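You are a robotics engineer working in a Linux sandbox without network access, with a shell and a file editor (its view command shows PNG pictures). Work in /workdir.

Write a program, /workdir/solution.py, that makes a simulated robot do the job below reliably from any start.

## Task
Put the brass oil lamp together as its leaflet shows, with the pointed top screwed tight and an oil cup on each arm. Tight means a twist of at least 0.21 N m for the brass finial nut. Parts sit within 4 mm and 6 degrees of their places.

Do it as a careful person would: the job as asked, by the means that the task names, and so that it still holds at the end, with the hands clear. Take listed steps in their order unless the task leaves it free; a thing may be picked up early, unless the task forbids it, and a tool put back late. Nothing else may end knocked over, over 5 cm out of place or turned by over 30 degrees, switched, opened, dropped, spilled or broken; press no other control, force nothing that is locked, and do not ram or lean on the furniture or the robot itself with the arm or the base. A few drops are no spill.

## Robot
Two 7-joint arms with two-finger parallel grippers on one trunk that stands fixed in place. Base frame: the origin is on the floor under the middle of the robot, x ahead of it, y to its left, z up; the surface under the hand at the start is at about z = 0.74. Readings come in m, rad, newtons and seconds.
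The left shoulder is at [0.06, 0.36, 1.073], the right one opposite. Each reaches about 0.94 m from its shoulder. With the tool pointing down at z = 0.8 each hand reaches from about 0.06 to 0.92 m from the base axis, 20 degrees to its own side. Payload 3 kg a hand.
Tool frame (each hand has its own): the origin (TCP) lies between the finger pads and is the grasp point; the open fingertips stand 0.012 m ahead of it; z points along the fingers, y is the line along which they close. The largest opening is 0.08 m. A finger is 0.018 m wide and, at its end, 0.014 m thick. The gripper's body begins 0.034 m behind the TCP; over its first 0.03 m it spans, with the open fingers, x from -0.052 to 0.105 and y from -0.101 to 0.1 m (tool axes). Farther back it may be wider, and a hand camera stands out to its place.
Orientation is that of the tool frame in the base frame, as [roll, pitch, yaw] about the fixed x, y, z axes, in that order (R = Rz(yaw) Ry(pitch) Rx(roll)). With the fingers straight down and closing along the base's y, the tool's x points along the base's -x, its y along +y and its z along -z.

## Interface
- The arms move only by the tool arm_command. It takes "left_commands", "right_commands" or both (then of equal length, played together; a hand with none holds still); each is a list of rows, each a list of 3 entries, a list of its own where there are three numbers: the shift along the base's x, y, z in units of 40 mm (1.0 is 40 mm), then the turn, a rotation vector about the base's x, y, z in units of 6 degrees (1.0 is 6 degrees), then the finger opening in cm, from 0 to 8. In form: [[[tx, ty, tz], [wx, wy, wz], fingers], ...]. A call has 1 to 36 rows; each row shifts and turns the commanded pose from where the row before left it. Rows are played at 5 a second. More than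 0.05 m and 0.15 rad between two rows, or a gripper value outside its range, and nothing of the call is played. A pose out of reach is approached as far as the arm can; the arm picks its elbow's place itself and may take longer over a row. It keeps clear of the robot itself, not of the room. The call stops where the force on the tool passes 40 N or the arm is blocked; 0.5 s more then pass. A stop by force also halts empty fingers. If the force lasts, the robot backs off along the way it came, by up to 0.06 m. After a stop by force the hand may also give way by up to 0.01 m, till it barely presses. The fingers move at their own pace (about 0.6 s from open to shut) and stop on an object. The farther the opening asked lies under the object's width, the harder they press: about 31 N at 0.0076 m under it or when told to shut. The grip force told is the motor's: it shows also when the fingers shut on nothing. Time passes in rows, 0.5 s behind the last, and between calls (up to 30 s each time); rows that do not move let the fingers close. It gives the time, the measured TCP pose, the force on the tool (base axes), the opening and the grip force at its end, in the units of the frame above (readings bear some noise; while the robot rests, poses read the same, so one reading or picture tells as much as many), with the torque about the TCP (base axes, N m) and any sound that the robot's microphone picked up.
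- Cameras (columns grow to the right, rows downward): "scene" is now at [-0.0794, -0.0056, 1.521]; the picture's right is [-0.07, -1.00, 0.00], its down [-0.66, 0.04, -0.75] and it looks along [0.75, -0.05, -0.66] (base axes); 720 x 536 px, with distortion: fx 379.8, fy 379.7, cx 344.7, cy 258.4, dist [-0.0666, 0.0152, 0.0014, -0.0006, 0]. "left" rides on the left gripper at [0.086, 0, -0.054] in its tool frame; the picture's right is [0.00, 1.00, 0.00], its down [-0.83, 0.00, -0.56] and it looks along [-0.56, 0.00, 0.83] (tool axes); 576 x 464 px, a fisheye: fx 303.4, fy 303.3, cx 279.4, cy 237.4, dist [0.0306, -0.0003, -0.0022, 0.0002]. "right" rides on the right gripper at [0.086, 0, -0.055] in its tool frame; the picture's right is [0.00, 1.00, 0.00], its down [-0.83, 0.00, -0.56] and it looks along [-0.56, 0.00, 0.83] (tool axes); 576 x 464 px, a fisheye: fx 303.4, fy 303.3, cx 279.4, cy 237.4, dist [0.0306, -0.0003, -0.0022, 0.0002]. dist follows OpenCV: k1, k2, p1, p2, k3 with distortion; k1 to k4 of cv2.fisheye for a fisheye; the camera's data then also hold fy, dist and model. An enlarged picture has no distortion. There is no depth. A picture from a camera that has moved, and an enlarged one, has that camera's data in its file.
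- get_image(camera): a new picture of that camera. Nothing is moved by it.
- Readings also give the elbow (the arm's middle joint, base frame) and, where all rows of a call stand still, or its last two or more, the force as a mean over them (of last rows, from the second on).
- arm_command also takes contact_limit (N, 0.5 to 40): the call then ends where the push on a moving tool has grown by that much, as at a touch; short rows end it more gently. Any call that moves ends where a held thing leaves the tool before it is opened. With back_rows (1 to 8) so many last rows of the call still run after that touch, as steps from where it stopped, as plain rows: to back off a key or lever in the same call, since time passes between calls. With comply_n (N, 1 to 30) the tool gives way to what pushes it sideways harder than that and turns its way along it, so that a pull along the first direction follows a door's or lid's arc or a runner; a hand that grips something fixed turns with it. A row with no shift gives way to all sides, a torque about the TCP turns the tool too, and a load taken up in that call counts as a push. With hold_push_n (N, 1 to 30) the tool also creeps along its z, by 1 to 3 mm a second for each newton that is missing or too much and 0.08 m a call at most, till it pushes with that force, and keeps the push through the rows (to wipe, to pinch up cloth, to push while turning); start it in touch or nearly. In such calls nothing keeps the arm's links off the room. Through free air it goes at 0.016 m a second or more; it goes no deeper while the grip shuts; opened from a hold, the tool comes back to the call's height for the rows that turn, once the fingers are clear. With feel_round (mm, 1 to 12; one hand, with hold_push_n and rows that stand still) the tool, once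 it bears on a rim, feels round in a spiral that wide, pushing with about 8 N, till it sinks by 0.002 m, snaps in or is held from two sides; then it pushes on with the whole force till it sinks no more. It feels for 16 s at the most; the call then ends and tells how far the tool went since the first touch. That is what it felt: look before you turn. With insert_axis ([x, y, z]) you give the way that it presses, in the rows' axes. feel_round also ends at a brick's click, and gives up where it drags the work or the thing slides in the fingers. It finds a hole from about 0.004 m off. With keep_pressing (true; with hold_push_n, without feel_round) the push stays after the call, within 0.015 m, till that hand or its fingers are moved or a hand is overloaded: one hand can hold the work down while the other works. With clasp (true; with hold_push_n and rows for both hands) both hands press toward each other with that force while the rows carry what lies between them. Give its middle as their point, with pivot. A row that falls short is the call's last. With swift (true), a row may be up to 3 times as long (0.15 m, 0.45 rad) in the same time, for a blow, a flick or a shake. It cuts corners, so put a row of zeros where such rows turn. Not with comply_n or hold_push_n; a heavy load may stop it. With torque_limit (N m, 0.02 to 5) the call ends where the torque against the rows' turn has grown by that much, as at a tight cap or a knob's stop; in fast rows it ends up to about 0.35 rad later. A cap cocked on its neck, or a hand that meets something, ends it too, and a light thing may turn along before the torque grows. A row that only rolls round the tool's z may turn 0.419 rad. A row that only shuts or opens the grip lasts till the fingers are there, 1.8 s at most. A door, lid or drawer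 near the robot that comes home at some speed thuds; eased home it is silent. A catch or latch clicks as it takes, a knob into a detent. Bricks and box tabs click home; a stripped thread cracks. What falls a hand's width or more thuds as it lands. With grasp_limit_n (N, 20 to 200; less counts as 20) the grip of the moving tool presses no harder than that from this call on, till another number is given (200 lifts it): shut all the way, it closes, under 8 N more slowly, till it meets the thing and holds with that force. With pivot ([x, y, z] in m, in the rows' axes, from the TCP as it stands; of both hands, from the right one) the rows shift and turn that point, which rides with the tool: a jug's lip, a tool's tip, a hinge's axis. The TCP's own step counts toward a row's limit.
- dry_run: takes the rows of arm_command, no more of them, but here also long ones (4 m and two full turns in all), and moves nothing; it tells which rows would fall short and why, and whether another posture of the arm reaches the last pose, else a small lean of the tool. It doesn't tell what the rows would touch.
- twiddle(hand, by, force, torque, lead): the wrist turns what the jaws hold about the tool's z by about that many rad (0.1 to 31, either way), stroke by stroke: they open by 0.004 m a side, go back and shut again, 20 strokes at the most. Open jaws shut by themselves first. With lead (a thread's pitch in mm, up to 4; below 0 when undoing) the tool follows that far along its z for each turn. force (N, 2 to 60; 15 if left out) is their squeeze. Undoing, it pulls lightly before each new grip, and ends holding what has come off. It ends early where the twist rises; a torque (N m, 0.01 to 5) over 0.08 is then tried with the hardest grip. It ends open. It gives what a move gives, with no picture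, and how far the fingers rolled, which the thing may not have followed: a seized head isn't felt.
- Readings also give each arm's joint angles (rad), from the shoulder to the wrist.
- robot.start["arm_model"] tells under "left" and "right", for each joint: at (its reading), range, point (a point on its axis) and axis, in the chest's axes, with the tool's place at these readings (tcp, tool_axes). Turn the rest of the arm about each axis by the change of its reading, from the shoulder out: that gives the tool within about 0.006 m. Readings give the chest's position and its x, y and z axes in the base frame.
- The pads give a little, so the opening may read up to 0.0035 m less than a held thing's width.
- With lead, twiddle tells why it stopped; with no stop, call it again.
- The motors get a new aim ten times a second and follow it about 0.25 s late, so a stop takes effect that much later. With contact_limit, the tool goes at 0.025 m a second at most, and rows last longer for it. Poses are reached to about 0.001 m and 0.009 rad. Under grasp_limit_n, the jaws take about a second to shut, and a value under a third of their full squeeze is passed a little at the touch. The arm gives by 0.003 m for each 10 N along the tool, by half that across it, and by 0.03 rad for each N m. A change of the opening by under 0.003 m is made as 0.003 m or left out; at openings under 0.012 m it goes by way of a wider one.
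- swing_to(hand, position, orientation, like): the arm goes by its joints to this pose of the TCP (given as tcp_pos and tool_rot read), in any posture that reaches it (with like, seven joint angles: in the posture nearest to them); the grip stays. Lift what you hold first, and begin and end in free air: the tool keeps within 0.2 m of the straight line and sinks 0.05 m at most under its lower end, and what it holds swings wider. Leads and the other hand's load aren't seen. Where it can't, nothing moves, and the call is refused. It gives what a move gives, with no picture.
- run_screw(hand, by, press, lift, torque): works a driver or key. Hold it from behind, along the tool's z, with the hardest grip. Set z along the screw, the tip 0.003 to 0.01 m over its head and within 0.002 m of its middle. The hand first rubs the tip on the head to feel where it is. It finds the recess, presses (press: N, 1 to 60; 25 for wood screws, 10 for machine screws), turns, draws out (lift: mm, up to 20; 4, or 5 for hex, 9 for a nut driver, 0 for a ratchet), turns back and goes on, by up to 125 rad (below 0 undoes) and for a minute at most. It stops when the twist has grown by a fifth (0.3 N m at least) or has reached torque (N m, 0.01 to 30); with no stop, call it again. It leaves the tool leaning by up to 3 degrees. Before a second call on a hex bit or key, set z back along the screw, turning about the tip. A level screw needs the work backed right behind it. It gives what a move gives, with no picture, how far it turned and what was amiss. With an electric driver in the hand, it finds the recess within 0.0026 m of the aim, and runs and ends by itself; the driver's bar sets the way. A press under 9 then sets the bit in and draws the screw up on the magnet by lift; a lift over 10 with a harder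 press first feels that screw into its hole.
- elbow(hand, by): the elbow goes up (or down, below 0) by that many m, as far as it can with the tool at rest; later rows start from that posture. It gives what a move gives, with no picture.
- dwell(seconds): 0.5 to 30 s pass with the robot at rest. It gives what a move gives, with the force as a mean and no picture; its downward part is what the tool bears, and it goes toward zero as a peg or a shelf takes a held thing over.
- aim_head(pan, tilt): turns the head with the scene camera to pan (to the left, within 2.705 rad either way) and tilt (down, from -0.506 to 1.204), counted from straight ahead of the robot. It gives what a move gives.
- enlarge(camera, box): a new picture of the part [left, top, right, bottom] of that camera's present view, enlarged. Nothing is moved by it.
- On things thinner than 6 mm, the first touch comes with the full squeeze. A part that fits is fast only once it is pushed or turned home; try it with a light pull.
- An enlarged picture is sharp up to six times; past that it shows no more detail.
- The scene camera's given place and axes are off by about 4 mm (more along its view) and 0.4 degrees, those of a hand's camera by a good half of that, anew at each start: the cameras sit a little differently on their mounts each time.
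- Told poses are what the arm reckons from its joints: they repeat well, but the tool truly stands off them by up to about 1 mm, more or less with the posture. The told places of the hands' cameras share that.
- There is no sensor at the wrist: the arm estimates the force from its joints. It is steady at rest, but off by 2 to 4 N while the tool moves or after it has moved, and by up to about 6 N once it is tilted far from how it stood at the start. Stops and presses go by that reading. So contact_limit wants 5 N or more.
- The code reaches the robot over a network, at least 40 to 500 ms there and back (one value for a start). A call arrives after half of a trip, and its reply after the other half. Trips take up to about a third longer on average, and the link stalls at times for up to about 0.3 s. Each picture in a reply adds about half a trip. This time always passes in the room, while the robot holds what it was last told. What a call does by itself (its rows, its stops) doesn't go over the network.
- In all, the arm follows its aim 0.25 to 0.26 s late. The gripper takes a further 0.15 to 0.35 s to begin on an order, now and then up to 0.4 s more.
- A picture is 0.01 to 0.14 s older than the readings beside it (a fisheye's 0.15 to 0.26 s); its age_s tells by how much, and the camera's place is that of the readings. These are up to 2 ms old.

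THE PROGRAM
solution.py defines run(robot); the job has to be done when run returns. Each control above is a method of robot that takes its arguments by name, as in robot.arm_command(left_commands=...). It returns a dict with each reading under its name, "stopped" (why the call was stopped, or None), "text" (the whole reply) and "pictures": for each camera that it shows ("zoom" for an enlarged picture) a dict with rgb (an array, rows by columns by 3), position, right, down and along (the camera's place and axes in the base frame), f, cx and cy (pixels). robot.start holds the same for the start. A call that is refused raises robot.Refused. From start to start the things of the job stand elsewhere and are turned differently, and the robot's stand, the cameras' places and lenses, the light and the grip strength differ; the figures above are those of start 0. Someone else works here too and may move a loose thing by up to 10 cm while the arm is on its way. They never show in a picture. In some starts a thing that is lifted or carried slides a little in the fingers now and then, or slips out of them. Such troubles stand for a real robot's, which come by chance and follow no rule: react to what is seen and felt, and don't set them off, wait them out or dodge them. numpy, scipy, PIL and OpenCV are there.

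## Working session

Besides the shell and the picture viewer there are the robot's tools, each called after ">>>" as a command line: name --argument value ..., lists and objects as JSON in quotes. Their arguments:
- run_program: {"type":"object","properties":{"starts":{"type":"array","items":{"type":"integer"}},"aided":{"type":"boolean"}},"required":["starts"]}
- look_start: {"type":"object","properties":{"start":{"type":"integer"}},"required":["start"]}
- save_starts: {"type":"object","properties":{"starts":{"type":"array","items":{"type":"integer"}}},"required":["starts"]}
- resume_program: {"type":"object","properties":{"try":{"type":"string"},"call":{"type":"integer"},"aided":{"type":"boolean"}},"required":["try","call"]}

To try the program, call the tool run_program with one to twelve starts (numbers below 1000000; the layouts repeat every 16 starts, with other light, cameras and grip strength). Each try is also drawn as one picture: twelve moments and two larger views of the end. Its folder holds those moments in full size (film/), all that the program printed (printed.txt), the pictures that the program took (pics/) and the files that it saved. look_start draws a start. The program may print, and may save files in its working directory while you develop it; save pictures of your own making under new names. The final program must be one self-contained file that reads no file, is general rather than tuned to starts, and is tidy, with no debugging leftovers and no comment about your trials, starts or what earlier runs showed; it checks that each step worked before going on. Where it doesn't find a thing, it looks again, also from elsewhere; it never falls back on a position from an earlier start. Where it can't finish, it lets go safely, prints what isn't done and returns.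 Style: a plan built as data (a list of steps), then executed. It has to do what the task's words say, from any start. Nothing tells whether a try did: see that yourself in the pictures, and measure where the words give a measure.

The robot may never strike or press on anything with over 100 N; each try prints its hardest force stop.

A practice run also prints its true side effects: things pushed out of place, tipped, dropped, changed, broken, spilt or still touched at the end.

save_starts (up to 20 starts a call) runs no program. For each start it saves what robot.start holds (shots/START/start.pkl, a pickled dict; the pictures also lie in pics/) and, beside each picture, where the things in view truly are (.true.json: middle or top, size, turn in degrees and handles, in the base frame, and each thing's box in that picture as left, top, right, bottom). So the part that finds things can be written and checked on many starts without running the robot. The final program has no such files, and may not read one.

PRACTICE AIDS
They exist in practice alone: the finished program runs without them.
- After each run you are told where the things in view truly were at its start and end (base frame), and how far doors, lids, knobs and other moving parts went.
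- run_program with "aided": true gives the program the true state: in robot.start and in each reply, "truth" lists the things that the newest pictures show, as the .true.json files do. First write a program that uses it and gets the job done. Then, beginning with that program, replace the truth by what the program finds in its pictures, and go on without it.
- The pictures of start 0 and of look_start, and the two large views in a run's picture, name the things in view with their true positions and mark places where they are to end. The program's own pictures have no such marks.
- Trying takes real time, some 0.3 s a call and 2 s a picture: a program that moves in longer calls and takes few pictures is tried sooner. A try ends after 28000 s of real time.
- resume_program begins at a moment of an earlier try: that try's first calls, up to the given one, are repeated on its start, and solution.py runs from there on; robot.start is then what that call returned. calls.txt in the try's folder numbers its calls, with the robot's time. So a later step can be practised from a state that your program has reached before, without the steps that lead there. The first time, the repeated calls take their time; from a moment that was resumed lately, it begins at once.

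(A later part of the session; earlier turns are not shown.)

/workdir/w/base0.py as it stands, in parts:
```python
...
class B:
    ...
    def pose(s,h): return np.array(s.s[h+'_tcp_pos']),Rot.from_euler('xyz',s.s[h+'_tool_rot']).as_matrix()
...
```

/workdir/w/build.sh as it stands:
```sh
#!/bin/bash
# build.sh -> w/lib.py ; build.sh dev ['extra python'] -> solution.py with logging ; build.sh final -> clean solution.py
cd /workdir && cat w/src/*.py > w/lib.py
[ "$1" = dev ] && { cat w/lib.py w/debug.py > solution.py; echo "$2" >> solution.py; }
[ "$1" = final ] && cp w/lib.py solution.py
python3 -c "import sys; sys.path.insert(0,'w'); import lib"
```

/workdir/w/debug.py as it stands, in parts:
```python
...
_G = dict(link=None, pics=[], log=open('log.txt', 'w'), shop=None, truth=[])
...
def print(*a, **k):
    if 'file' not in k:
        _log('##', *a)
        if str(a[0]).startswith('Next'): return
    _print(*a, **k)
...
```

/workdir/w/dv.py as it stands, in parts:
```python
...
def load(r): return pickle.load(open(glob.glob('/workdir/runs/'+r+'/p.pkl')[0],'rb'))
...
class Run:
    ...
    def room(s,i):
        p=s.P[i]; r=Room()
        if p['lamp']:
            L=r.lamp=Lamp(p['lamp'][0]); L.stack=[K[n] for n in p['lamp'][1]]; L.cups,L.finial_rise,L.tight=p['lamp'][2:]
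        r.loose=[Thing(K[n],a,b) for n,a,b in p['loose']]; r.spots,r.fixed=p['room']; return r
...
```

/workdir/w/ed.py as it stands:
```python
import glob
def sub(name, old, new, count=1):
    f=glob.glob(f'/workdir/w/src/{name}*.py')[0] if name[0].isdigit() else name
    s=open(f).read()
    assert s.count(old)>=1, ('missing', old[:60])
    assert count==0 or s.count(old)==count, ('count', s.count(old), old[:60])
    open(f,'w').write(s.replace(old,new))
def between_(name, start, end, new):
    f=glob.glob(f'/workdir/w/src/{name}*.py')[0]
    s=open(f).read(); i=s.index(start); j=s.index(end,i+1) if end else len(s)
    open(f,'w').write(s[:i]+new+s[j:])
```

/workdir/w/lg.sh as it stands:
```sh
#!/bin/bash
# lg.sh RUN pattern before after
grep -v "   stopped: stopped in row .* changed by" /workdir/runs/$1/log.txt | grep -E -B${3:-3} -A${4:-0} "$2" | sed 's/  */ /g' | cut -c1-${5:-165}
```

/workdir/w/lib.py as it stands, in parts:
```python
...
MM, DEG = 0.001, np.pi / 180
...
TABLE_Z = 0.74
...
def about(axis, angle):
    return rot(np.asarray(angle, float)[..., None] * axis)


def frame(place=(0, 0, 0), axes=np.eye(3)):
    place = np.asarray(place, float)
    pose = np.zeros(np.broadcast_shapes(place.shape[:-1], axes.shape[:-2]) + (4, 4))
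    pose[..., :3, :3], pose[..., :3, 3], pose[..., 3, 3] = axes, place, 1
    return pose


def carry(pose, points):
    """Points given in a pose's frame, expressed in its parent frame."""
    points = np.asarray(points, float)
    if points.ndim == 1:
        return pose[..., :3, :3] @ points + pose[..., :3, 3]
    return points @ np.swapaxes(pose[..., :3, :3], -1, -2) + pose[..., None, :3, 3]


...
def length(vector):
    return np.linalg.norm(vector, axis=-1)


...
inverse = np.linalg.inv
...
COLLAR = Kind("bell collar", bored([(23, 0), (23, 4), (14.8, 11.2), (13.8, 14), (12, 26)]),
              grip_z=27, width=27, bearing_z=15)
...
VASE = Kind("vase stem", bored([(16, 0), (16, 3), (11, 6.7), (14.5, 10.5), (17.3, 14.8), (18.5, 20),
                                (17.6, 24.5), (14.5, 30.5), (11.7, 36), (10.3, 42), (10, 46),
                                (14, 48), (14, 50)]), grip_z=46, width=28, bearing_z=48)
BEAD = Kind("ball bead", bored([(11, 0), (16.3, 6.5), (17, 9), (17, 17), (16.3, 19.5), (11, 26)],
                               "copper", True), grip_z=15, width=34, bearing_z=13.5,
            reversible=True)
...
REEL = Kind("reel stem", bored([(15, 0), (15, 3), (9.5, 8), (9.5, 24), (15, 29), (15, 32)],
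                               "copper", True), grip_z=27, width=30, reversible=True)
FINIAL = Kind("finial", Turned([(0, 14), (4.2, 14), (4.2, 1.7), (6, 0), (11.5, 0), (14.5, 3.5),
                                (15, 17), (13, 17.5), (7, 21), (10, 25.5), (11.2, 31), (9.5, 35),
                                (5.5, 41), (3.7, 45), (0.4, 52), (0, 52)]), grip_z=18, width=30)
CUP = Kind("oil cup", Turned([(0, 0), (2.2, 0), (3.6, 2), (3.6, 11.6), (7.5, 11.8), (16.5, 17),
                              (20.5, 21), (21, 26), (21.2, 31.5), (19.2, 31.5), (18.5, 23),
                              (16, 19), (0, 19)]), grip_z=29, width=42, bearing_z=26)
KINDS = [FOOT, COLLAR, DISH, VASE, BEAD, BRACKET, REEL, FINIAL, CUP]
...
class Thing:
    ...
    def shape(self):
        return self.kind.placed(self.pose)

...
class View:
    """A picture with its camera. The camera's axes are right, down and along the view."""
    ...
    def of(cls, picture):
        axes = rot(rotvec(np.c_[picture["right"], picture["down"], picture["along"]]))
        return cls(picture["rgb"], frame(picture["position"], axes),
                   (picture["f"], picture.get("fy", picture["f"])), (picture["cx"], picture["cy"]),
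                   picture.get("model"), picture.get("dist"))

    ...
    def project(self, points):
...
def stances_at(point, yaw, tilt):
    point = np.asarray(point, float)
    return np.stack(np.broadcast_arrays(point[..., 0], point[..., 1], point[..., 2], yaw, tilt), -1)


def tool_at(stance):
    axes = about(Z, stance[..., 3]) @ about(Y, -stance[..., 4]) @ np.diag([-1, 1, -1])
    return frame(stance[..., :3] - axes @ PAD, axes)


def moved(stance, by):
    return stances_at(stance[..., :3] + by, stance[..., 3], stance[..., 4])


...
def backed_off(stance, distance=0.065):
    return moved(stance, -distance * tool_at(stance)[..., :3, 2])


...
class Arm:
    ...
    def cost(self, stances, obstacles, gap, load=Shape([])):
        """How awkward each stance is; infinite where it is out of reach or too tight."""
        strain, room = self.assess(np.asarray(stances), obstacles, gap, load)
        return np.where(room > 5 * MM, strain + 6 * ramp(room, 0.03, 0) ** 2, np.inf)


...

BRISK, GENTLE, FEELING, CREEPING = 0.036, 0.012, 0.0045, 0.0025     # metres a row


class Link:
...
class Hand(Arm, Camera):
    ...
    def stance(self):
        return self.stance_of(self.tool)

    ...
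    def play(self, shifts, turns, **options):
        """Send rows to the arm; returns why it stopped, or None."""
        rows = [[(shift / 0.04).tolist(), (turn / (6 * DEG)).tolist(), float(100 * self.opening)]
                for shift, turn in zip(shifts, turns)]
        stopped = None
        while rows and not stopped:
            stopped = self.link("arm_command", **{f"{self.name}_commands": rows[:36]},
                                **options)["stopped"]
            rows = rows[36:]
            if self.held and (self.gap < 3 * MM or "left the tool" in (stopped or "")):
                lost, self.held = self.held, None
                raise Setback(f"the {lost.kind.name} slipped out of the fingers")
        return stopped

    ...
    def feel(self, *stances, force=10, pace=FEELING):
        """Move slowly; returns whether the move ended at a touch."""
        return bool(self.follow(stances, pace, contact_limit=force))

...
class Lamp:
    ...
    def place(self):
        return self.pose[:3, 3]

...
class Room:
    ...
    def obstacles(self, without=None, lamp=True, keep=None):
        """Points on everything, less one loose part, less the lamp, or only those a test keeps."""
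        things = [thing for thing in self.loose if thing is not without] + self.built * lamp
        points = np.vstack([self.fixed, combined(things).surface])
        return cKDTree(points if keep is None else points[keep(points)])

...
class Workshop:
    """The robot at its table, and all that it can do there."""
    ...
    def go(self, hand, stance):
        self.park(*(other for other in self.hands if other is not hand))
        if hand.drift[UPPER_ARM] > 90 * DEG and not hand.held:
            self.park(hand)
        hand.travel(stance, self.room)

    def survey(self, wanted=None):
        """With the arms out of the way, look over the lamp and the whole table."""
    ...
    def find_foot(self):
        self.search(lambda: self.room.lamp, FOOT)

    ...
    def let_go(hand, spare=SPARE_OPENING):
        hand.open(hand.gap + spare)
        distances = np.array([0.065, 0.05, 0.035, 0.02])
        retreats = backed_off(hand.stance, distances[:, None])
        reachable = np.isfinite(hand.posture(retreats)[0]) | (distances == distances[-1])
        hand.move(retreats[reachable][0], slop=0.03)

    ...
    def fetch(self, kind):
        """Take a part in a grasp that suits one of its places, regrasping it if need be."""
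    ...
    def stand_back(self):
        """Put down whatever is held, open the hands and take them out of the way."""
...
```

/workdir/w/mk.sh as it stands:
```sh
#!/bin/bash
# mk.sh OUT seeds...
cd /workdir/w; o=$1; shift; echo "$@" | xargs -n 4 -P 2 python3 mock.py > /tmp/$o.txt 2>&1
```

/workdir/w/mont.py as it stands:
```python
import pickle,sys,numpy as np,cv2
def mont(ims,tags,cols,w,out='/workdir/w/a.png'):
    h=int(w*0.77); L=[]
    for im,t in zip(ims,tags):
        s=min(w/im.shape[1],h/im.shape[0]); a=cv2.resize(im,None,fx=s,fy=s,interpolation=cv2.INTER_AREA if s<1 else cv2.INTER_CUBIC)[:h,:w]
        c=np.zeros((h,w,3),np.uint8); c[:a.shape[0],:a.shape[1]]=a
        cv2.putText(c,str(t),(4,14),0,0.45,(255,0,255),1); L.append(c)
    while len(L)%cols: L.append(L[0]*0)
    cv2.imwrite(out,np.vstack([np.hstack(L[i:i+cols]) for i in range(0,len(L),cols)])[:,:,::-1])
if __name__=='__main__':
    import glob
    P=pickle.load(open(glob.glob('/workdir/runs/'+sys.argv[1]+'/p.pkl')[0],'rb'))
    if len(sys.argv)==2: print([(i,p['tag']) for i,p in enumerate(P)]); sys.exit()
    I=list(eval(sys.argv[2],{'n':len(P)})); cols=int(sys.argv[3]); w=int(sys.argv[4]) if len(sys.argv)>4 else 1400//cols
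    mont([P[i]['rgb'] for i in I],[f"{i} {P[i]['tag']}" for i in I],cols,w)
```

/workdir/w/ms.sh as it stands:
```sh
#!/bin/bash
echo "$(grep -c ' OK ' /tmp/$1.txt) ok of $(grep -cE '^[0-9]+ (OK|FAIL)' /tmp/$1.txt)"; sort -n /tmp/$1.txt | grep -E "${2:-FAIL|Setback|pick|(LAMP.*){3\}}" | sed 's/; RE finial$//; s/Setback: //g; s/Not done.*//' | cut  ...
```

```bash
cd /workdir/w && cat > /tmp/e.py <<'E'
from ed import *
sub('50','''        rows = [[(shift / 0.04).tolist(), (turn / (6 * DEG)).tolist(), float(100 * self.opening)]
                for shift, turn in zip(shifts, turns)]
        stopped = None
''','''        rows, stopped = [], None
        for shift, turn in zip(shifts, turns):
            parts = 1 + int(length(turn) / LONGEST_TURN)
            rows += parts * [[(shift / parts / 0.04).tolist(), (turn / parts / (6 * DEG)).tolist(),
                              float(100 * self.opening)]]
''')
sub('50','''0.0025     # metres a row
''','''0.0025     # metres a row
LONGEST_TURN = 0.145                                                # radians a row
''')
E
PYTHONPATH=. python3 /tmp/e.py
cat > railtest.py <<'E'
TROUBLES=(Setback,)
def _run(robot):
    shop = Workshop(robot); shop.find_foot(); room = shop.room; rng = np.random.default_rng()
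    rail = [t for t in _G['truth'] if 'rail' in t['name']][0]; RP = frame(rail['centre'], about(Z, rail['yaw'] * DEG))
    def safely(f):
        for _ in range(5):
            try: return f()
            except Setback as e:
                print('  SB', e)
                with suppress(Setback): shop.stand_back(); shop.survey()
    _rf = Workshop.reach_for
    def rf(s, g, ways):
        r = _rf(s, g, ways); q = r or g
        print('  try', ways.__name__[:6], bool(r), 'z%.3f t%.0f c%.0f' % (q.stance[2], q.stance[4] / DEG, q.cost), 'at', carry(inverse(RP), q.thing.middle)[:2], 'ax', (RP[:3, :3].T @ q.thing.pose[:3, 2]).round(1)); return r
    Workshop.reach_for = rf
    for kind, n in ((CUP, 4), (REEL, 1), (BEAD, 1), (FINIAL, 1), (COLLAR, 1), (VASE, 1)):
        hand = safely(lambda: shop.fetch(kind))
        for _ in range(n):
            if not hand: break
            held = hand.held; best = []
            for _ in range(400):
                tilt = rng.uniform(-50, 42) * DEG; yaw = rng.uniform(0, 7); T = tool_at(stances_at(np.zeros(3), yaw, tilt))
                ax = RP[:3, :3].T @ (T @ held.pose)[:3, 2]
                if ax[2] > 0.75 or abs(ax[0]) < 0.7 * length(ax[:2]): continue
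                S = carry(T, held.shape.surface) @ RP[:3, :3]; side = rng.choice([-1, 1])
                z = max(-S[:, 2].min() + 0.002, 0.030); low = S[S[:, 2] < S[:, 2].min() + 0.015]
                p = carry(RP, np.array([rng.uniform(-.1, .1), side * (0.022 - (side * low[:, 1]).min()), 0])); p[2] = TABLE_Z + z
                best.append(stances_at(p, yaw, tilt))
            if not best: break
            best = np.array(best); c = hand.cost([best, backed_off(best), moved(best, Z * .04)], room.obstacles(keep=lambda p: p[:, 2] > .756), hand.gap + .03, hand.load).max(0)
            if not np.isfinite(c).any(): break
            st = best[c.argmin()]; print('LAY', kind.name)
            try: shop.go(hand, moved(st, Z * .04)); hand.feel(st, force=6); shop.let_go(hand, .03)
            except Setback as e: print('  lay SB', e)
            safely(lambda: (shop.stand_back(), shop.survey()))
            def only():
                if kind is CUP:
                    _s = shop.search
                    shop.search = lambda f, k: _s(lambda: [t for t in f() if length(t.middle - st[:3]) < .06], k)
                try: return shop.fetch(kind)
                finally: shop.__dict__.pop('search', None)
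            hand = safely(only); print('  GOT' if hand else '  FAILED')
        safely(shop.stand_back)
E
sleep 420; ./ms.sh m1
```

```text
32 ok of 32
```

```bash
cd /workdir/w && grep -E '^(12|28|14|30) ' /tmp/m1.txt | cut -c1-300; ./build.sh dev "$(cat railtest.py)"; (DR=0.04 ./mk.sh m2 $(seq 1000 1095) >/dev/null 2>&1 &)
```

```text
12 OK 81s LAMP [.82 .07]; RE cup; LAMP [ .74 -.09]; RE finial
14 OK 39s LAMP [.74 .09]; RE finial
28 OK 71s LAMP [.81 .07]; RE cup; LAMP [ .74 -.09]; RE finial
30 OK 51s RE stem; LAMP [ .75 -.16]; RE finial
```

>>> run_program --starts '[5042,6]' --aided true

```text
start 5042: the program ran to its end; ended at 15 s after 9 calls; force stops 0; side effects: none; picture: runs/044_start5042/film.png
truly, at the start (base frame, m): brass lamp foot middle [0.792, -0.156, 0.859], turned 135.0 degrees; brass bell collar middle [0.413, 0.009, 0.753], turned 126.0 degrees; brass drip dish middle [0.747, 0.081, 0.753], turned 55.0 degrees; brass vase stem middle [0.502, -0.103, 0.765], turned 166.0 degrees; copper ball bead middle [0.628, -0.185, 0.753], turned -16.0 degrees; five-armed brass bracket middle [0.918, -0.284, 0.752], turned 64.0 degrees; copper reel stem middle [0.604, -0.086, 0.756], turned 130.0 degrees; brass oil cup middle [0.78, -0.426, 0.755], turned -119.0 degrees; brass oil cup middle [0.686, -0.365, 0.755], turned 15.0 degrees; brass oil cup middle [0.814, -0.361, 0.758], turned -135.0 degrees; brass oil cup middle [0.648, -0.298, 0.755], turned -70.0 degrees; brass oil cup middle [0.838, -0.481, 0.755], turned 16.0 degrees; brass finial nut middle [0.638, 0.232, 0.752], turned 135.0 degrees; drilled cup rail middle [0.814, -0.361, 0.747], turned -45.0 degrees
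truly, at the end (base frame, m): brass lamp foot middle [0.792, -0.156, 0.859], turned 135.0 degrees; brass bell collar middle [0.413, 0.009, 0.753], turned 126.0 degrees; brass drip dish middle [0.747, 0.081, 0.753], turned 55.0 degrees; brass vase stem middle [0.502, -0.103, 0.765], turned 166.0 degrees; copper ball bead middle [0.628, -0.185, 0.753], turned -16.0 degrees; five-armed brass bracket middle [0.918, -0.284, 0.752], turned 64.0 degrees; copper reel stem middle [0.604, -0.086, 0.756], turned 130.0 degrees; brass oil cup middle [0.78, -0.426, 0.755], turned -119.0 degrees; brass oil cup middle [0.686, -0.365, 0.755], turned 15.0 degrees; brass oil cup middle [0.814, -0.361, 0.758], turned -135.0 degrees; brass oil cup middle [0.648, -0.298, 0.755], turned -70.0 degrees; brass oil cup middle [0.838, -0.481, 0.755], turned 16.0 degrees; brass finial nut middle [0.638, 0.232, 0.752], turned 135.0 degrees
Traceback (most recent call last):
  File "solution.py", line 2317, in run
    try: _run(robot)
         ~~~~^^^^^^^
  File "solution.py", line 2348, in _run
    rail = [t for t in _G['truth'] if 'rail' in t['name']][0]; RP = frame(rail['centre'], about(Z, rail['yaw'] * DEG))
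           ~~~~~~~~~~~~~~~~~~~~~~~~~~~~~~~~~~~~~~~~~~~~~~~^^^
IndexError: list index out of range

start 6: the program ran to its end; ended at 19 s after 9 calls; force stops 0; side effects: none; picture: runs/044_start6/film.png
truly, at the start (base frame, m): brass lamp foot middle [0.749, -0.07, 0.859], turned 169.0 degrees; brass bell collar middle [0.55, -0.128, 0.753], turned 158.0 degrees; brass drip dish middle [0.754, 0.113, 0.753], turned 107.0 degrees; brass vase stem middle [0.617, 0.006, 0.765], turned -17.0 degrees; copper ball bead middle [0.756, 0.239, 0.753], turned -73.0 degrees; five-armed brass bracket middle [0.812, -0.283, 0.752], turned -117.0 degrees; copper reel stem middle [0.692, 0.246, 0.756], turned 5.0 degrees; brass oil cup middle [0.577, 0.119, 0.755], turned -31.0 degrees; brass oil cup middle [0.66, -0.486, 0.755], turned 92.0 degrees; brass oil cup middle [0.85, -0.454, 0.755], turned -52.0 degrees; brass oil cup middle [0.55, -0.343, 0.755], turned 73.0 degrees; brass oil cup middle [0.548, -0.22, 0.755], turned 126.0 degrees; brass finial nut middle [0.858, 0.239, 0.752], turned 78.0 degrees; drilled cup rail middle [0.62, -0.281, 0.747], turned -90.0 degrees
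truly, at the end (base frame, m): brass lamp foot middle [0.749, -0.07, 0.859], turned 169.0 degrees; brass bell collar middle [0.55, -0.128, 0.753], turned 158.0 degrees; brass drip dish middle [0.754, 0.113, 0.753], turned 107.0 degrees; brass vase stem middle [0.617, 0.006, 0.765], turned -17.0 degrees; copper ball bead middle [0.756, 0.239, 0.753], turned -73.0 degrees; five-armed brass bracket middle [0.812, -0.283, 0.752], turned -117.0 degrees; copper reel stem middle [0.692, 0.246, 0.756], turned 5.0 degrees; brass oil cup middle [0.577, 0.119, 0.755], turned -31.0 degrees; brass oil cup middle [0.66, -0.486, 0.755], turned 92.0 degrees; brass oil cup middle [0.85, -0.454, 0.755], turned -52.0 degrees; brass oil cup middle [0.55, -0.343, 0.755], turned 73.0 degrees; brass oil cup middle [0.548, -0.22, 0.755], turned 126.0 degrees; brass finial nut middle [0.858, 0.239, 0.752], turned 78.0 degrees
Traceback (most recent call last):
  File "solution.py", line 2317, in run
    try: _run(robot)
         ~~~~^^^^^^^
  File "solution.py", line 2348, in _run
    rail = [t for t in _G['truth'] if 'rail' in t['name']][0]; RP = frame(rail['centre'], about(Z, rail['yaw'] * DEG))
           ~~~~~~~~~~~~~~~~~~~~~~~~~~~~~~~~~~~~~~~~~~~~~~~^^^
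IndexError: list index out of range
```

```bash
cd /workdir/w && python3 - <<'E'
from ed import *
sub('/workdir/w/railtest.py',"rail = [t for t in _G['truth'] if 'rail' in t['name']][0]","rail = dict(centre=[0.814, -0.361, 0.747], yaw=-45) if room.lamp.place[1] < -.11 else dict(centre=[0.62, -0.281, 0.747], yaw=-90)")
E
./build.sh dev "$(cat railtest.py)"
```

```text
(no output)
```

>>> run_program --starts '[5042,6]' --aided true

```text
start 5042: the program ran to its end; ended at 758 s after 231 calls; force stops 0; side effects: none; picture: runs/045_start5042/film.png
truly, at the start (base frame, m): brass lamp foot middle [0.792, -0.156, 0.859], turned 135.0 degrees; brass bell collar middle [0.413, 0.009, 0.753], turned 126.0 degrees; brass drip dish middle [0.747, 0.081, 0.753], turned 55.0 degrees; brass vase stem middle [0.502, -0.103, 0.765], turned 166.0 degrees; copper ball bead middle [0.628, -0.185, 0.753], turned -16.0 degrees; five-armed brass bracket middle [0.918, -0.284, 0.752], turned 64.0 degrees; copper reel stem middle [0.604, -0.086, 0.756], turned 130.0 degrees; brass oil cup middle [0.78, -0.426, 0.755], turned -119.0 degrees; brass oil cup middle [0.686, -0.365, 0.755], turned 15.0 degrees; brass oil cup middle [0.814, -0.361, 0.758], turned -135.0 degrees; brass oil cup middle [0.648, -0.298, 0.755], turned -70.0 degrees; brass oil cup middle [0.838, -0.481, 0.755], turned 16.0 degrees; brass finial nut middle [0.638, 0.232, 0.752], turned 135.0 degrees; drilled cup rail middle [0.814, -0.361, 0.747], turned -45.0 degrees
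truly, at the end (base frame, m): 
  try grasps True z0.769 t8 c2 at [ 0.103 -0.069] ax [0. 0. 1.]
LAY oil cup
  try grasps True z0.769 t8 c0 at [-0.087 -0.094] ax [0. 0. 1.]
  GOT
  try grasps True z0.767 t16 c0 at [-0.342  0.046] ax [0. 0. 1.]
LAY reel stem
  try grasps True z0.767 t15 c5 at [-0.066  0.041] ax [ 1.  -0.1  0. ]
  SB the reel stem slipped out of the fingers
  try grasps True z0.767 t15 c6 at [-0.068  0.039] ax [-1.   0.2  0. ]
  try grasps True z0.767 t16 c0 at [-0.347  0.06 ] ax [0. 0. 1.]
  GOT
  try grasps True z0.755 t32 c2 at [-0.255 -0.006] ax [0. 0. 1.]
LAY ball bead
  try grasps True z0.765 t-6 c6 at [ 0.083 -0.043] ax [0.8 0.2 0.6]
  try grasps True z0.755 t32 c1 at [-0.553  0.149] ax [0. 0. 1.]
  GOT
  try grasps True z0.755 t-48 c1 at [-0.543  0.297] ax [-0.4 -0.9 -0.3]
  SB the finial is out of reach
  SB the finial is out of reach
  SB the finial is out of reach
  SB the finial is out of reach
  SB the finial is out of reach
  try grasps True z0.767 t24 c0 at [-0.545 -0.021] ax [0. 0. 1.]
  try grasps True z0.786 t32 c0 at [-0.403 -0.038] ax [0. 0. 1.]

start 6: the program ran to its end; ended at 4464 s after 1050 calls; force stops 0; side effects: none; picture: runs/045_start6/film.png
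truly, at the start (base frame, m): brass lamp foot middle [0.749, -0.07, 0.859], turned 169.0 degrees; brass bell collar middle [0.55, -0.128, 0.753], turned 158.0 degrees; brass drip dish middle [0.754, 0.113, 0.753], turned 107.0 degrees; brass vase stem middle [0.617, 0.006, 0.765], turned -17.0 degrees; copper ball bead middle [0.756, 0.239, 0.753], turned -73.0 degrees; five-armed brass bracket middle [0.812, -0.283, 0.752], turned -117.0 degrees; copper reel stem middle [0.692, 0.246, 0.756], turned 5.0 degrees; brass oil cup middle [0.577, 0.119, 0.755], turned -31.0 degrees; brass oil cup middle [0.66, -0.486, 0.755], turned 92.0 degrees; brass oil cup middle [0.85, -0.454, 0.755], turned -52.0 degrees; brass oil cup middle [0.55, -0.343, 0.755], turned 73.0 degrees; brass oil cup middle [0.548, -0.22, 0.755], turned 126.0 degrees; brass finial nut middle [0.858, 0.239, 0.752], turned 78.0 degrees; drilled cup rail middle [0.62, -0.281, 0.747], turned -90.0 degrees
truly, at the end (base frame, m): brass lamp foot middle [0.675, -0.028, 0.859], turned 171.0 degrees; brass bell collar middle [0.597, -0.586, 0.753], turned -138.0 degrees; brass drip dish middle [0.754, 0.113, 0.753], turned 107.0 degrees; brass vase stem middle [0.654, -0.234, 0.761], turned -170.0 degrees; copper ball bead middle [0.759, -0.574, 0.753], turned 23.0 degrees; five-armed brass bracket middle [0.812, -0.283, 0.752], turned -117.0 degrees; copper reel stem middle [0.55, -0.037, 0.756], turned -67.0 degrees; brass oil cup middle [0.577, 0.119, 0.755], turned -31.0 degrees; brass oil cup middle [0.66, -0.486, 0.755], turned 92.0 degrees; brass oil cup middle [0.746, -0.413, 0.755], turned 165.0 degrees; brass oil cup middle [0.55, -0.343, 0.755], turned 73.0 degrees; brass oil cup middle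 [0.548, -0.22, 0.755], turned 126.0 degrees; brass finial nut middle [0.646, -0.197, 0.762], turned -129.0 degrees
3]
  SB no grasp of the finial suits its place
  try grasps False z0.768 t-48 c7 at [-0.071  0.023] ax [-0.6 -0.8 -0.3]
  try grasps False z0.768 t-48 c7 at [-0.07   0.023] ax [-0.6 -0.7 -0.3]
  try grasps False z0.768 t-48 c7 at [-0.071  0.023] ax [-0.6 -0.8 -0.3]
  try grasps False z0.768 t-48 c7 at [-0.071  0.023] ax [-0.6 -0.8 -0.3]
  try grasps False z0.768 t-48 c7 at [-0.071  0.023] ax [-0.6 -0.8 -0.3]
  try grasps False z0.768 t-48 c7 at [-0.071  0.023] ax [-0.6 -0.8 -0.3]
  try grasps False z0.768 t-48 c7 at [-0.07   0.023] ax [-0.6 -0.8 -0.3]
  try grasps False z0.768 t-48 c7 at [-0.071  0.023] ax [-0.6 -0.7 -0.3]
  SB no grasp of the finial suits its place
  try grasps False z0.768 t-45 c9 at [-0.067  0.02 ] ax [-0.3 -0.9 -0.3]
  try grasps False z0.768 t-48 c7 at [-0.07   0.024] ax [-0.6 -0.8 -0.3]
  try grasps False z0.768 t-48 c7 at [-0.071  0.023] ax [-0.6 -0.8 -0.3]
  try grasps False z0.768 t-48 c7 at [-0.07   0.023] ax [-0.6 -0.7 -0.3]
  try grasps False z0.768 t-48 c7 at [-0.071  0.023] ax [-0.6 -0.7 -0.3]
  try grasps False z0.768 t-48 c7 at [-0.071  0.023] ax [-0.6 -0.8 -0.3]
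  try grasps False z0.768 t-48 c7 at [-0.07   0.024] ax [-0.6 -0.8 -0.3]
  try grasps False z0.768 t-48 c7 at [-0.071  0.023] ax [-0.6 -0.8 -0.3]
  SB no grasp of the finial suits its place
  try grasps False z0.768 t-48 c7 at [-0.071  0.023] ax [-0.6 -0.8 -0.3]
  try grasps False z0.768 t-48 c7 at [-0.071  0.023] ax [-0.6 -0.8 -0.3]
  try grasps False z0.768 t-48 c7 at [-0.071  0.023] ax [-0.6 -0.7 -0.3]
  try grasps False z0.768 t-48 c7 at [-0.07   0.023] ax [-0.6 -0.8 -0.3]
  try grasps False z0.768 t-48 c7 at [-0.071  0.023] ax [-0.6 -0.8 -0.3]
  try grasps False z0.768 t-48 c7 at [-0.07   0.023] ax [-0.6 -0.8 -0.3]
  try grasps False z0.768 t-48 c7 at [-0.07   0.023] ax [-0.6 -0.8 -0.3]
  try grasps False z0.768 t-45 c9 at [-0.067  0.02 ] ax [-0.3 -0.9 -0.3]
  SB no grasp of the finial suits its place
  FAILED
  try grasps True z0.767 t32 c1 at [-0.152 -0.07 ] ax [0. 0. 1.]
LAY bell collar
  try grasps True z0.767 t32 c4 at [-0.009  0.054] ax [0. 0. 1.]
  GOT
  try grasps True z0.786 t32 c0 at [-0.286 -0.003] ax [0. 0. 1.]
LAY vase stem
  try grasps False z0.768 t-48 c5 at [-0.043  0.04 ] ax [ 0.8  0.6 -0.1]
  try grasps False z0.768 t39 c8 at [-0.045  0.034] ax [-0.8 -0.6 -0.1]
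  SB the vase stem is out of reach
  SB the vase stem is out of reach
  SB the vase stem is out of reach
  SB the vase stem is out of reach
  SB the vase stem is out of reach
  FAILED
```

```bash
cd /workdir/w && head -32 ../runs/045_start6/printed.txt | cut -c1-100; ./lg.sh 045_start5042 'PICK finial' 0 22 150 | cut -c1-170; ./lg.sh 045_start6 'PICK vase' 0 5 200 | grep -E 'PICK|found' | tail -5;  ./lg.sh 045_start6 'PICK finial' 0 5 200 | grep -E 'PICK|found' | head -12; ./ms.sh m2 FAIL
```

```text
  try grasps True z0.769 t8 c0 at [0.174 0.229] ax [0. 0. 1.]
LAY oil cup
  try grasps True z0.768 t-39 c4 at [0.058 0.036] ax [0.5 0.5 0.7]
  GOT
LAY oil cup
  try grasps True z0.768 t-39 c4 at [0.102 0.037] ax [-0.6  0.4  0.7]
  GOT
LAY oil cup
  try grasps True z0.768 t-36 c4 at [0.056 0.054] ax [-0.4  0.6  0.7]
  GOT
LAY oil cup
  try grasps True z0.768 t-39 c4 at [0.028 0.035] ax [-0.6  0.4  0.7]
  GOT
  try grasps True z0.767 t16 c0 at [-0.527  0.071] ax [0. 0. 1.]
LAY reel stem
  try grasps True z0.768 t-48 c5 at [-0.099  0.049] ax [-0.9 -0.5  0.1]
  try grasps True z0.767 t16 c0 at [0.326 0.092] ax [0. 0. 1.]
  GOT
  try grasps True z0.755 t32 c0 at [-0.52   0.136] ax [0. 0. 1.]
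LAY ball bead
  try grasps True z0.767 t-15 c4 at [-0.089  0.053] ax [-0.5  0.7  0.5]
  GOT
  try grasps True z0.755 t-9 c2 at [-0.521  0.237] ax [-0.2  0.9 -0.3]
  try grasps True z0.755 t27 c3 at [-0.505  0.008] ax [-0.  -1.  -0.2]
  try grasps True z0.758 t16 c0 at [-0.509  0.019] ax [0. 0. 1.]
LAY finial
  try grasps False z0.768 t-48 c7 at [-0.071  0.023] ax [-0.6 -0.8 -0.3]
  try grasps False z0.768 t-48 c7 at [-0.071  0.023] ax [-0.6 -0.8 -0.3]
  try grasps False z0.768 t-48 c7 at [-0.071  0.023] ax [-0.6 -0.8 -0.3]
  try grasps False z0.768 t-48 c7 at [-0.07   0.023] ax [-0.6 -0.8 -0.3]
  try grasps False z0.768 t-48 c7 at [-0.071  0.023] ax [-0.6 -0.8 -0.3]
  try grasps False z0.768 t-48 c7 at [-0.071  0.023] ax [-0.6 -0.8 -0.3]
 455.7 c151 p40 PICK finial left (0.6491 0.2341 0.7550 y-167 t-48.0) cost 1.0
 463.2 c152 p40 move l (0.6024 0.2235 0.7996 y-167 t-48.0) off [0.3 0.2 1.1] F [ 1.1 2.5 -4. ] gap 0.0499 q [ 0.1 0.5 0.2 2.3 -2.3 0.6 -0.5]
 463.2 c153 p41 found finial(z-0.3 az-160) [0.64 0.233] 0.67
 470.3 c154 p41 move l (0.6129 0.2237 0.7877 y-160 t-48.0) off [-0.3 0.4 -0.8] F [ 1.9 1.5 -2. ] gap 0.0499
 473.5 c155 p41 move l (0.6478 0.2358 0.7555 y-160 t-47.8) off [-0.4 -0.2 0.5] F [ 1.3 1.6 -3.1] gap 0.0499
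 473.5 c155 p41 ## try grasps True z0.755 t-48 c1 at [-0.543 0.297] ax [-0.4 -0.9 -0.3]
 475.0 c156 p41 shut 0.0277 36.3 [ 1. 2.2 -3. ]
 477.4 c157 p41 move l (0.6599 0.2136 0.8038 y-160 t-48.2) off [-0.4 -0.4 0.4] F [ 1.6 2.1 -5.3] gap 0.0277
 477.4 c158 p42 load finial sup 0.73 padin [-3.4 -0.1 15.8] uptilt 53.2 
 477.4 c158 p42 SET_DOWN 
 482.4 c159 p42 move l (0.6126 0.1256 0.7997 y-150 t33.3) off [ 0.1 0.6 -0.2] F [-0.9 0.2 -0.5] gap 0.0277 q [-0.4 1. 0.8 1.6 -0.2 1.2 -2.2]
 483.8 c160 p42 ELBOW left 0.051416267915521445 [-0. 0.8 0.4 1.6 0.2 1.1 -2.4]
 486.3 c161 p42 move l (0.6132 0.1253 0.7597 y-150 t33.0) off [ 0.7 0.3 -0.2] F [-1.8 1.3 1.5] gap 0.0277
 490.0 c163 p42 move l (0.6433 0.1432 0.8140 y-150 t32.9) off [ 0.6 0.3 -0.1] F [-1.1 0.1 -0.5] gap 0.0675
 490.0 c164 p43 found ball bead [0.524 0.138] 0.63; finial [0.618 0.129] 0.68; oil cup [0.587 0.037] 0.62; finial(z-0.3 az-102) [0.708 0.088] 0.88
 490.0 c164 p43 better_stands [[ 0.725 -0.088 0.74 ] [ 0.725 -0.075 0.74 ] [ 0.713 -0.125 0.74 ] [ 0.7 -0.113 0.74 ] [ 0.7 -0.125 0.74 ] [ 0.713 -0.13
 490.0 c164 p43 DRAW_LAMP 
 511.2 c165 p43 ELBOW left 0.015750530016447765 [ 0. 0.8 0.3 1.5 0.2 1.2 -2.5]
 515.2 c166 p43 move l (0.7678 -0.1060 0.8859 y-60 t60.1) off [-0.3 -0.2 -0.6] F [-1. 5.5 -3.4] gap 0.0644 q [ 0.2 1.1 0.6 1.3 1.2 0.1 -1.9]
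 515.2 c167 p44 sight True [ 0.792 -0.155 0.74 ] yaw 0.0 sup 0.73 
 519.1 c168 p44 move l (0.7913 -0.1538 0.8549 y-60 t59.8) off [-1.1 0.8 0.9] F [-1.1 4.8 -1.5] gap 0.0644
 521.2 c169 p44 shut 0.0078 36.1 [-1.8 5.1 -1.7]
 526.2 c170 p44 move l (0.7257 -0.0872 0.8530 y-60 t59.8) off [ 0.7 0.3 -1. ] F [ 0.8 2.9 -3.7] gap 0.0078
4081.8 c963 p380 found oil cup [0.577 0.119] 0.73; vase stem [0.617 0.005] 0.59; drip dish [0.751 0.112] 0.60; reel stem [ 0.55 -0.039] 0.76
4132.0 c983 p385 PICK vase stem right (0.6566 -0.2338 0.7682 y-53 t-48.0) cost 4.6
4149.8 c986 p386 found oil cup [ 0.547 -0.22 ] 0.46
4219.2 c998 p392 PICK vase stem left (0.6566 -0.2398 0.7682 y305 t39.0) cost 7.5
4251.3 c1002 p393 found oil cup [ 0.547 -0.22 ] 0.69
 590.7 c193 p54 PICK finial left (0.8470 0.2348 0.7550 y191 t-6.0) cost 2.3
 598.4 c195 p55 found finial(z-0.3 az14) [0.857 0.24 ] 0.62
 627.5 c205 p57 PICK finial left (0.6357 0.2241 0.7550 y359 t27.0) cost 3.6
 638.6 c207 p58 found finial(z-0.2 az179) [0.628 0.224] 0.78; oil cup [0.577 0.118] 0.79
 673.4 c217 p60 PICK finial left (0.6404 0.2287 0.7580 y315 t16.0) cost 0.2
 682.3 c219 p61 found drip dish [0.754 0.111] 0.59; oil cup [0.577 0.116] 0.63; finial [0.639 0.228] 0.64
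 774.4 c249 p72 PICK finial right (0.6502 -0.2154 0.7682 y142 t-48.0) cost 6.7
 793.0 c253 p73 found oil cup [ 0.548 -0.22 ] 0.56; bell collar [ 0.549 -0.127] 0.80
 847.0 c265 p79 PICK finial right (0.6501 -0.2157 0.7682 y141 t-48.0) cost 6.8
 865.9 c269 p80 found oil cup [ 0.548 -0.22 ] 0.66; bell collar [ 0.549 -0.127] 0.79
 918.7 c281 p86 PICK finial right (0.6500 -0.2159 0.7682 y141 t-48.0) cost 6.8
 937.5 c285 p87 found oil cup [ 0.548 -0.22 ] 0.56; bell collar [ 0.549 -0.127] 0.76
92 ok of 96
1005 FAIL 61s DROP dish [.96 .1 ] z1.0 r.26; LAMP [ .74 -.07]; pick dish l (.915 .118 .765 y-16 t38) c8; PINCH dish; the hand finds no stance to slide the drip dish fre; pick dish l (.915 .118 .765 y-16 t38) c8; PINCH dish; the hand finds no stance to slide the drip dish fre; pick dish l (.915 .118 .765 y-16 t38) c8; PINCH dish; the hand finds no stance to slide the drip dish fre; pick dish l (.915 .118 .765 y-16 t38
1011 FAIL 28s DROP collar [ .69 -.13] z-.4 r.12; RE collar; RE collar; RE collar; RE collar; RE collar; RE collar; RE collar; RE collar; no grasp of the bell collar suits its place.; RE collar; RE collar; RE collar; RE collar; RE collar; RE collar; RE collar; RE collar; no grasp of the bell collar suits its place.; RE collar; DROP collar [ .67 -.02] z-.4 r.12; RE collar; RE collar; RE collar; RE collar; RE collar; RE
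1029 FAIL 56s DROP collar [.7 .04] z-.4 r.10; LAMP [ .74 -.11]; RE collar; RE collar; RE collar; RE collar; moved [.7 .18]; RE collar; RE collar; no grasp of the bell collar suits its place.; RE collar; RE collar; RE collar; RE collar; moved [.79 .26]; RE collar; RE collar; DROP collar [.8 .28] z-.4 r.40; RE collar; RE collar; RE collar; RE collar; RE collar; RE collar; DROP collar [.8 .26] z-.4 r.37; RE collar; RE c
1085 FAIL 52s LAMP [ .72 -.04]; DROP bracket [ .87 -.05] z1.0 r.15; the bracket is out of reach.; 
```

```bash
cd /workdir/w && python3 - <<'E'
from dv import *
A=load('045_start6'); B=load('045_start5042')
L=[(A,73),(A,386),(A,393),(B,43)]
ims=[P[i]['rgb'] for P,i in L]
for P,i,c in ((A,72,[.65,-.21,.75]),(A,385,[.655,-.234,.75])):
    u=View.of(P[i]).project(np.array(c)).astype(int); ims.append(P[i]['rgb'][u[1]-45:u[1]+45,u[0]-60:u[0]+60])
mont(ims,[73,386,393,43,72,385],3,500)
print([(t['name'],t['centre'],t['tilt']) for t in A[73]['state']['truth'] if 'finial' in t['name']],[(t['name'],t['centre'],t['tilt']) for t in A[386]['state']['truth'] if 'vase' in t['name']])
E
./lg.sh 045_start5042 'c1[7-9][0-9] .*(found|SB)' 0 0 420 | head -8
```

```text
[('brass finial nut', [0.642, -0.211, 0.763], 63)] [('brass vase stem', [0.654, -0.234, 0.761], 75)]
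 530.1 c173 p45 ## SB the finial is out of reach
--
 556.1 c180 p48 found drip dish [0.751 0.085] 0.77; oil cup [0.588 0.042] 0.74; bell collar [0.412 0.013] 0.82; vase stem [ 0.501 -0.1 ] 0.83; finial [0.618 0.132] 0.80; reel stem [ 0.613 -0.073] 0.81; ball bead [0.526 0.142] 0.77; bracket [ 0.926 -0.285] 0.87
 556.1 c181 p49 found oil cup [ 0.815 -0.36 ] 0.52; oil cup [ 0.777 -0.424] 0.74; oil cup [0.588 0.042] 0.73; oil cup [ 0.646 -0.296] 0.76; bell collar [0.413 0.013] 0.82; vase stem [ 0.502 -0.1 ] 0.84; bracket [ 0.925 -0.285] 0.83; oil cup(z0.7 az-86) [ 0.748 -0.348] 0.57; reel stem [ 0.613 -0.073] 0.80; drip dish [0.751 0.084] 0.86
--
 556.1 c181 p49 ## SB the finial is out of reach
--
 579.9 c185 p52 found drip dish [0.751 0.085] 0.77; oil cup [0.588 0.042] 0.75; bell collar [0.412 0.013] 0.82; vase stem [ 0.501 -0.1 ] 0.83; finial [0.618 0.132] 0.79; reel stem [ 0.613 -0.073] 0.81; ball bead [0.525 0.142] 0.78; bracket [ 0.926 -0.285] 0.88
```

View /workdir/w/a.png

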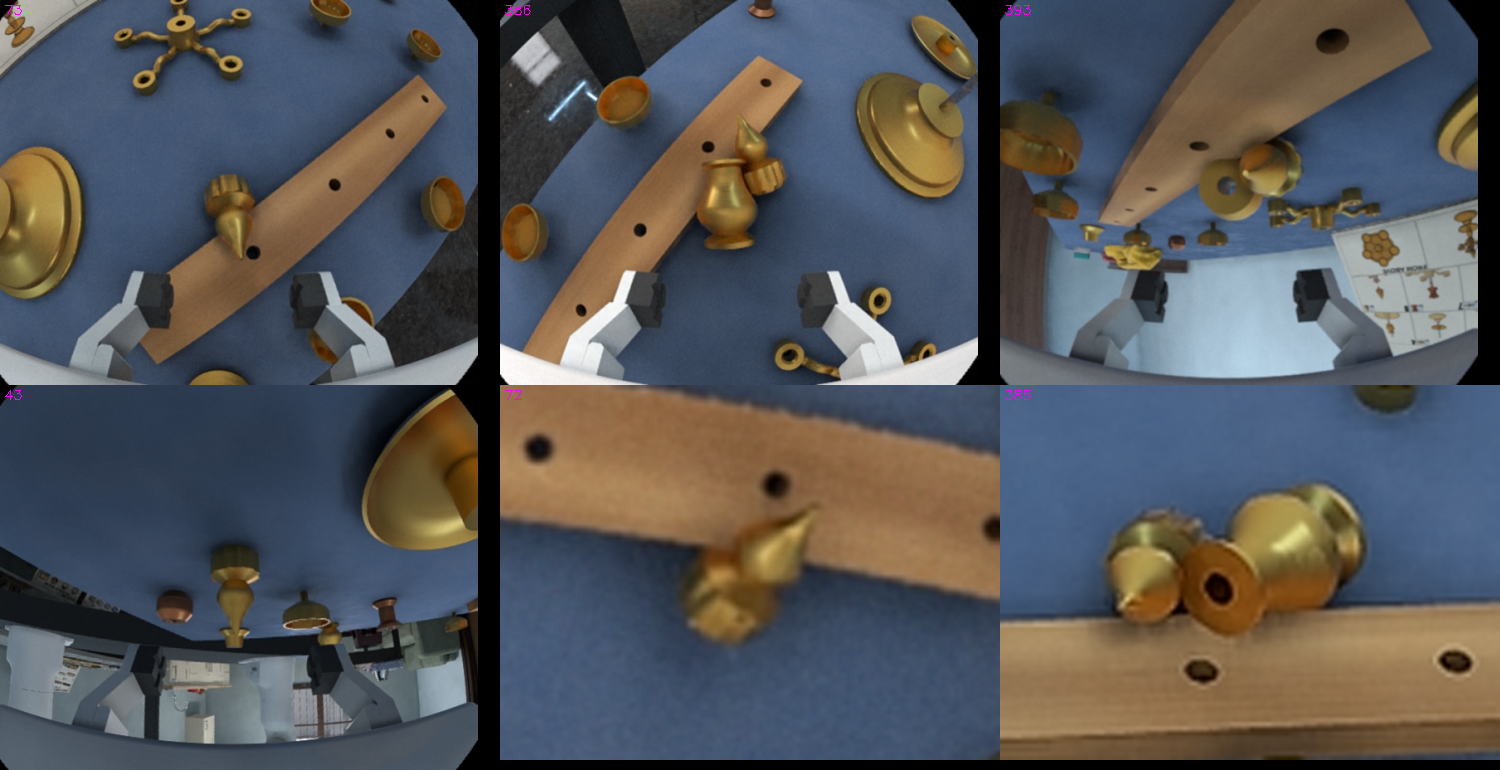

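```bash
cd /workdir/w && (V=1 DR=0.04 python3 mock.py 1011 | head -12 | cut -c1-100) ; (V=1 DR=0.04 python3 mock.py 1029 | head -12| cut -c1-100); python3 - <<'E'
from tp import *
for k in KINDS: print(k.name,[int(np.arccos(r[2,2])/DEG) for r in k.rests],end='; ')
E
grep -c DROP /tmp/m2.txt; grep -o "DROP collar[^;]*;[^D]\{0,60\}" /tmp/m2.txt | cut -c1-90
```

```text
1011 FAIL 30s Next: put the bell collar on the rod.
pick collar r (.600 .028 .767 y45 t32) c1
DROP collar [ .69 -.13] z-.4 r.12
Setback: .
Next: put the bell collar on the rod.
pick collar r (.690 -.130 .766 y43 t-9) c4
RE collar
pick collar l (.594 .013 .757 y330 t33) c2
RE collar
pick collar l (.596 .012 .757 y330 t33) c2
RE collar
pick collar l (.596 .012 .757 y330 t33) c2
1029 FAIL 31s Next: put the bell collar on the rod.
pick collar r (.694 .096 .767 y30 t32) c0
DROP collar [.7 .04] z-.4 r.10
Setback: .
Next: put the bell collar on the rod.
LAMP [ .74 -.11]
pick collar l (.699 .036 .757 y199 t18) c2
RE collar
pick collar l (.727 .228 .757 y150 t-39) c2
RE collar
pick collar l (.727 .228 .757 y360 t33) c2
RE collar
foot [0]; bell collar [0, 180, 116]; drip dish [0]; vase stem [0, 98, 180]; ball bead [0, 89, 50]; bracket [0]; reel stem [0, 89]; finial [0, 105]; oil cup [0, 180, 48]; 36
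DROP collar [ .69 -.13] z-.4 r.12; RE collar; RE collar; RE collar; RE collar; RE collar; 
DROP collar [ .67 -.02] z-.4 r.12; RE collar; RE collar; RE collar; RE collar; RE collar; 
DROP collar [.7 .04] z-.4 r.10; LAMP [ .74 -.11]; RE collar; RE collar; RE collar; RE coll
DROP collar [.8 .28] z-.4 r.40; RE collar; RE collar; RE collar; RE collar; RE collar; RE 
DROP collar [.8 .26] z-.4 r.37; RE collar; RE collar; RE collar; RE collar; RE collar; RE 
DROP collar [.69 .12] z1.0 r.14; LAMP [ .75 -.06]; moved [.61 .4 ]; moved [.68 .19]; moved
```

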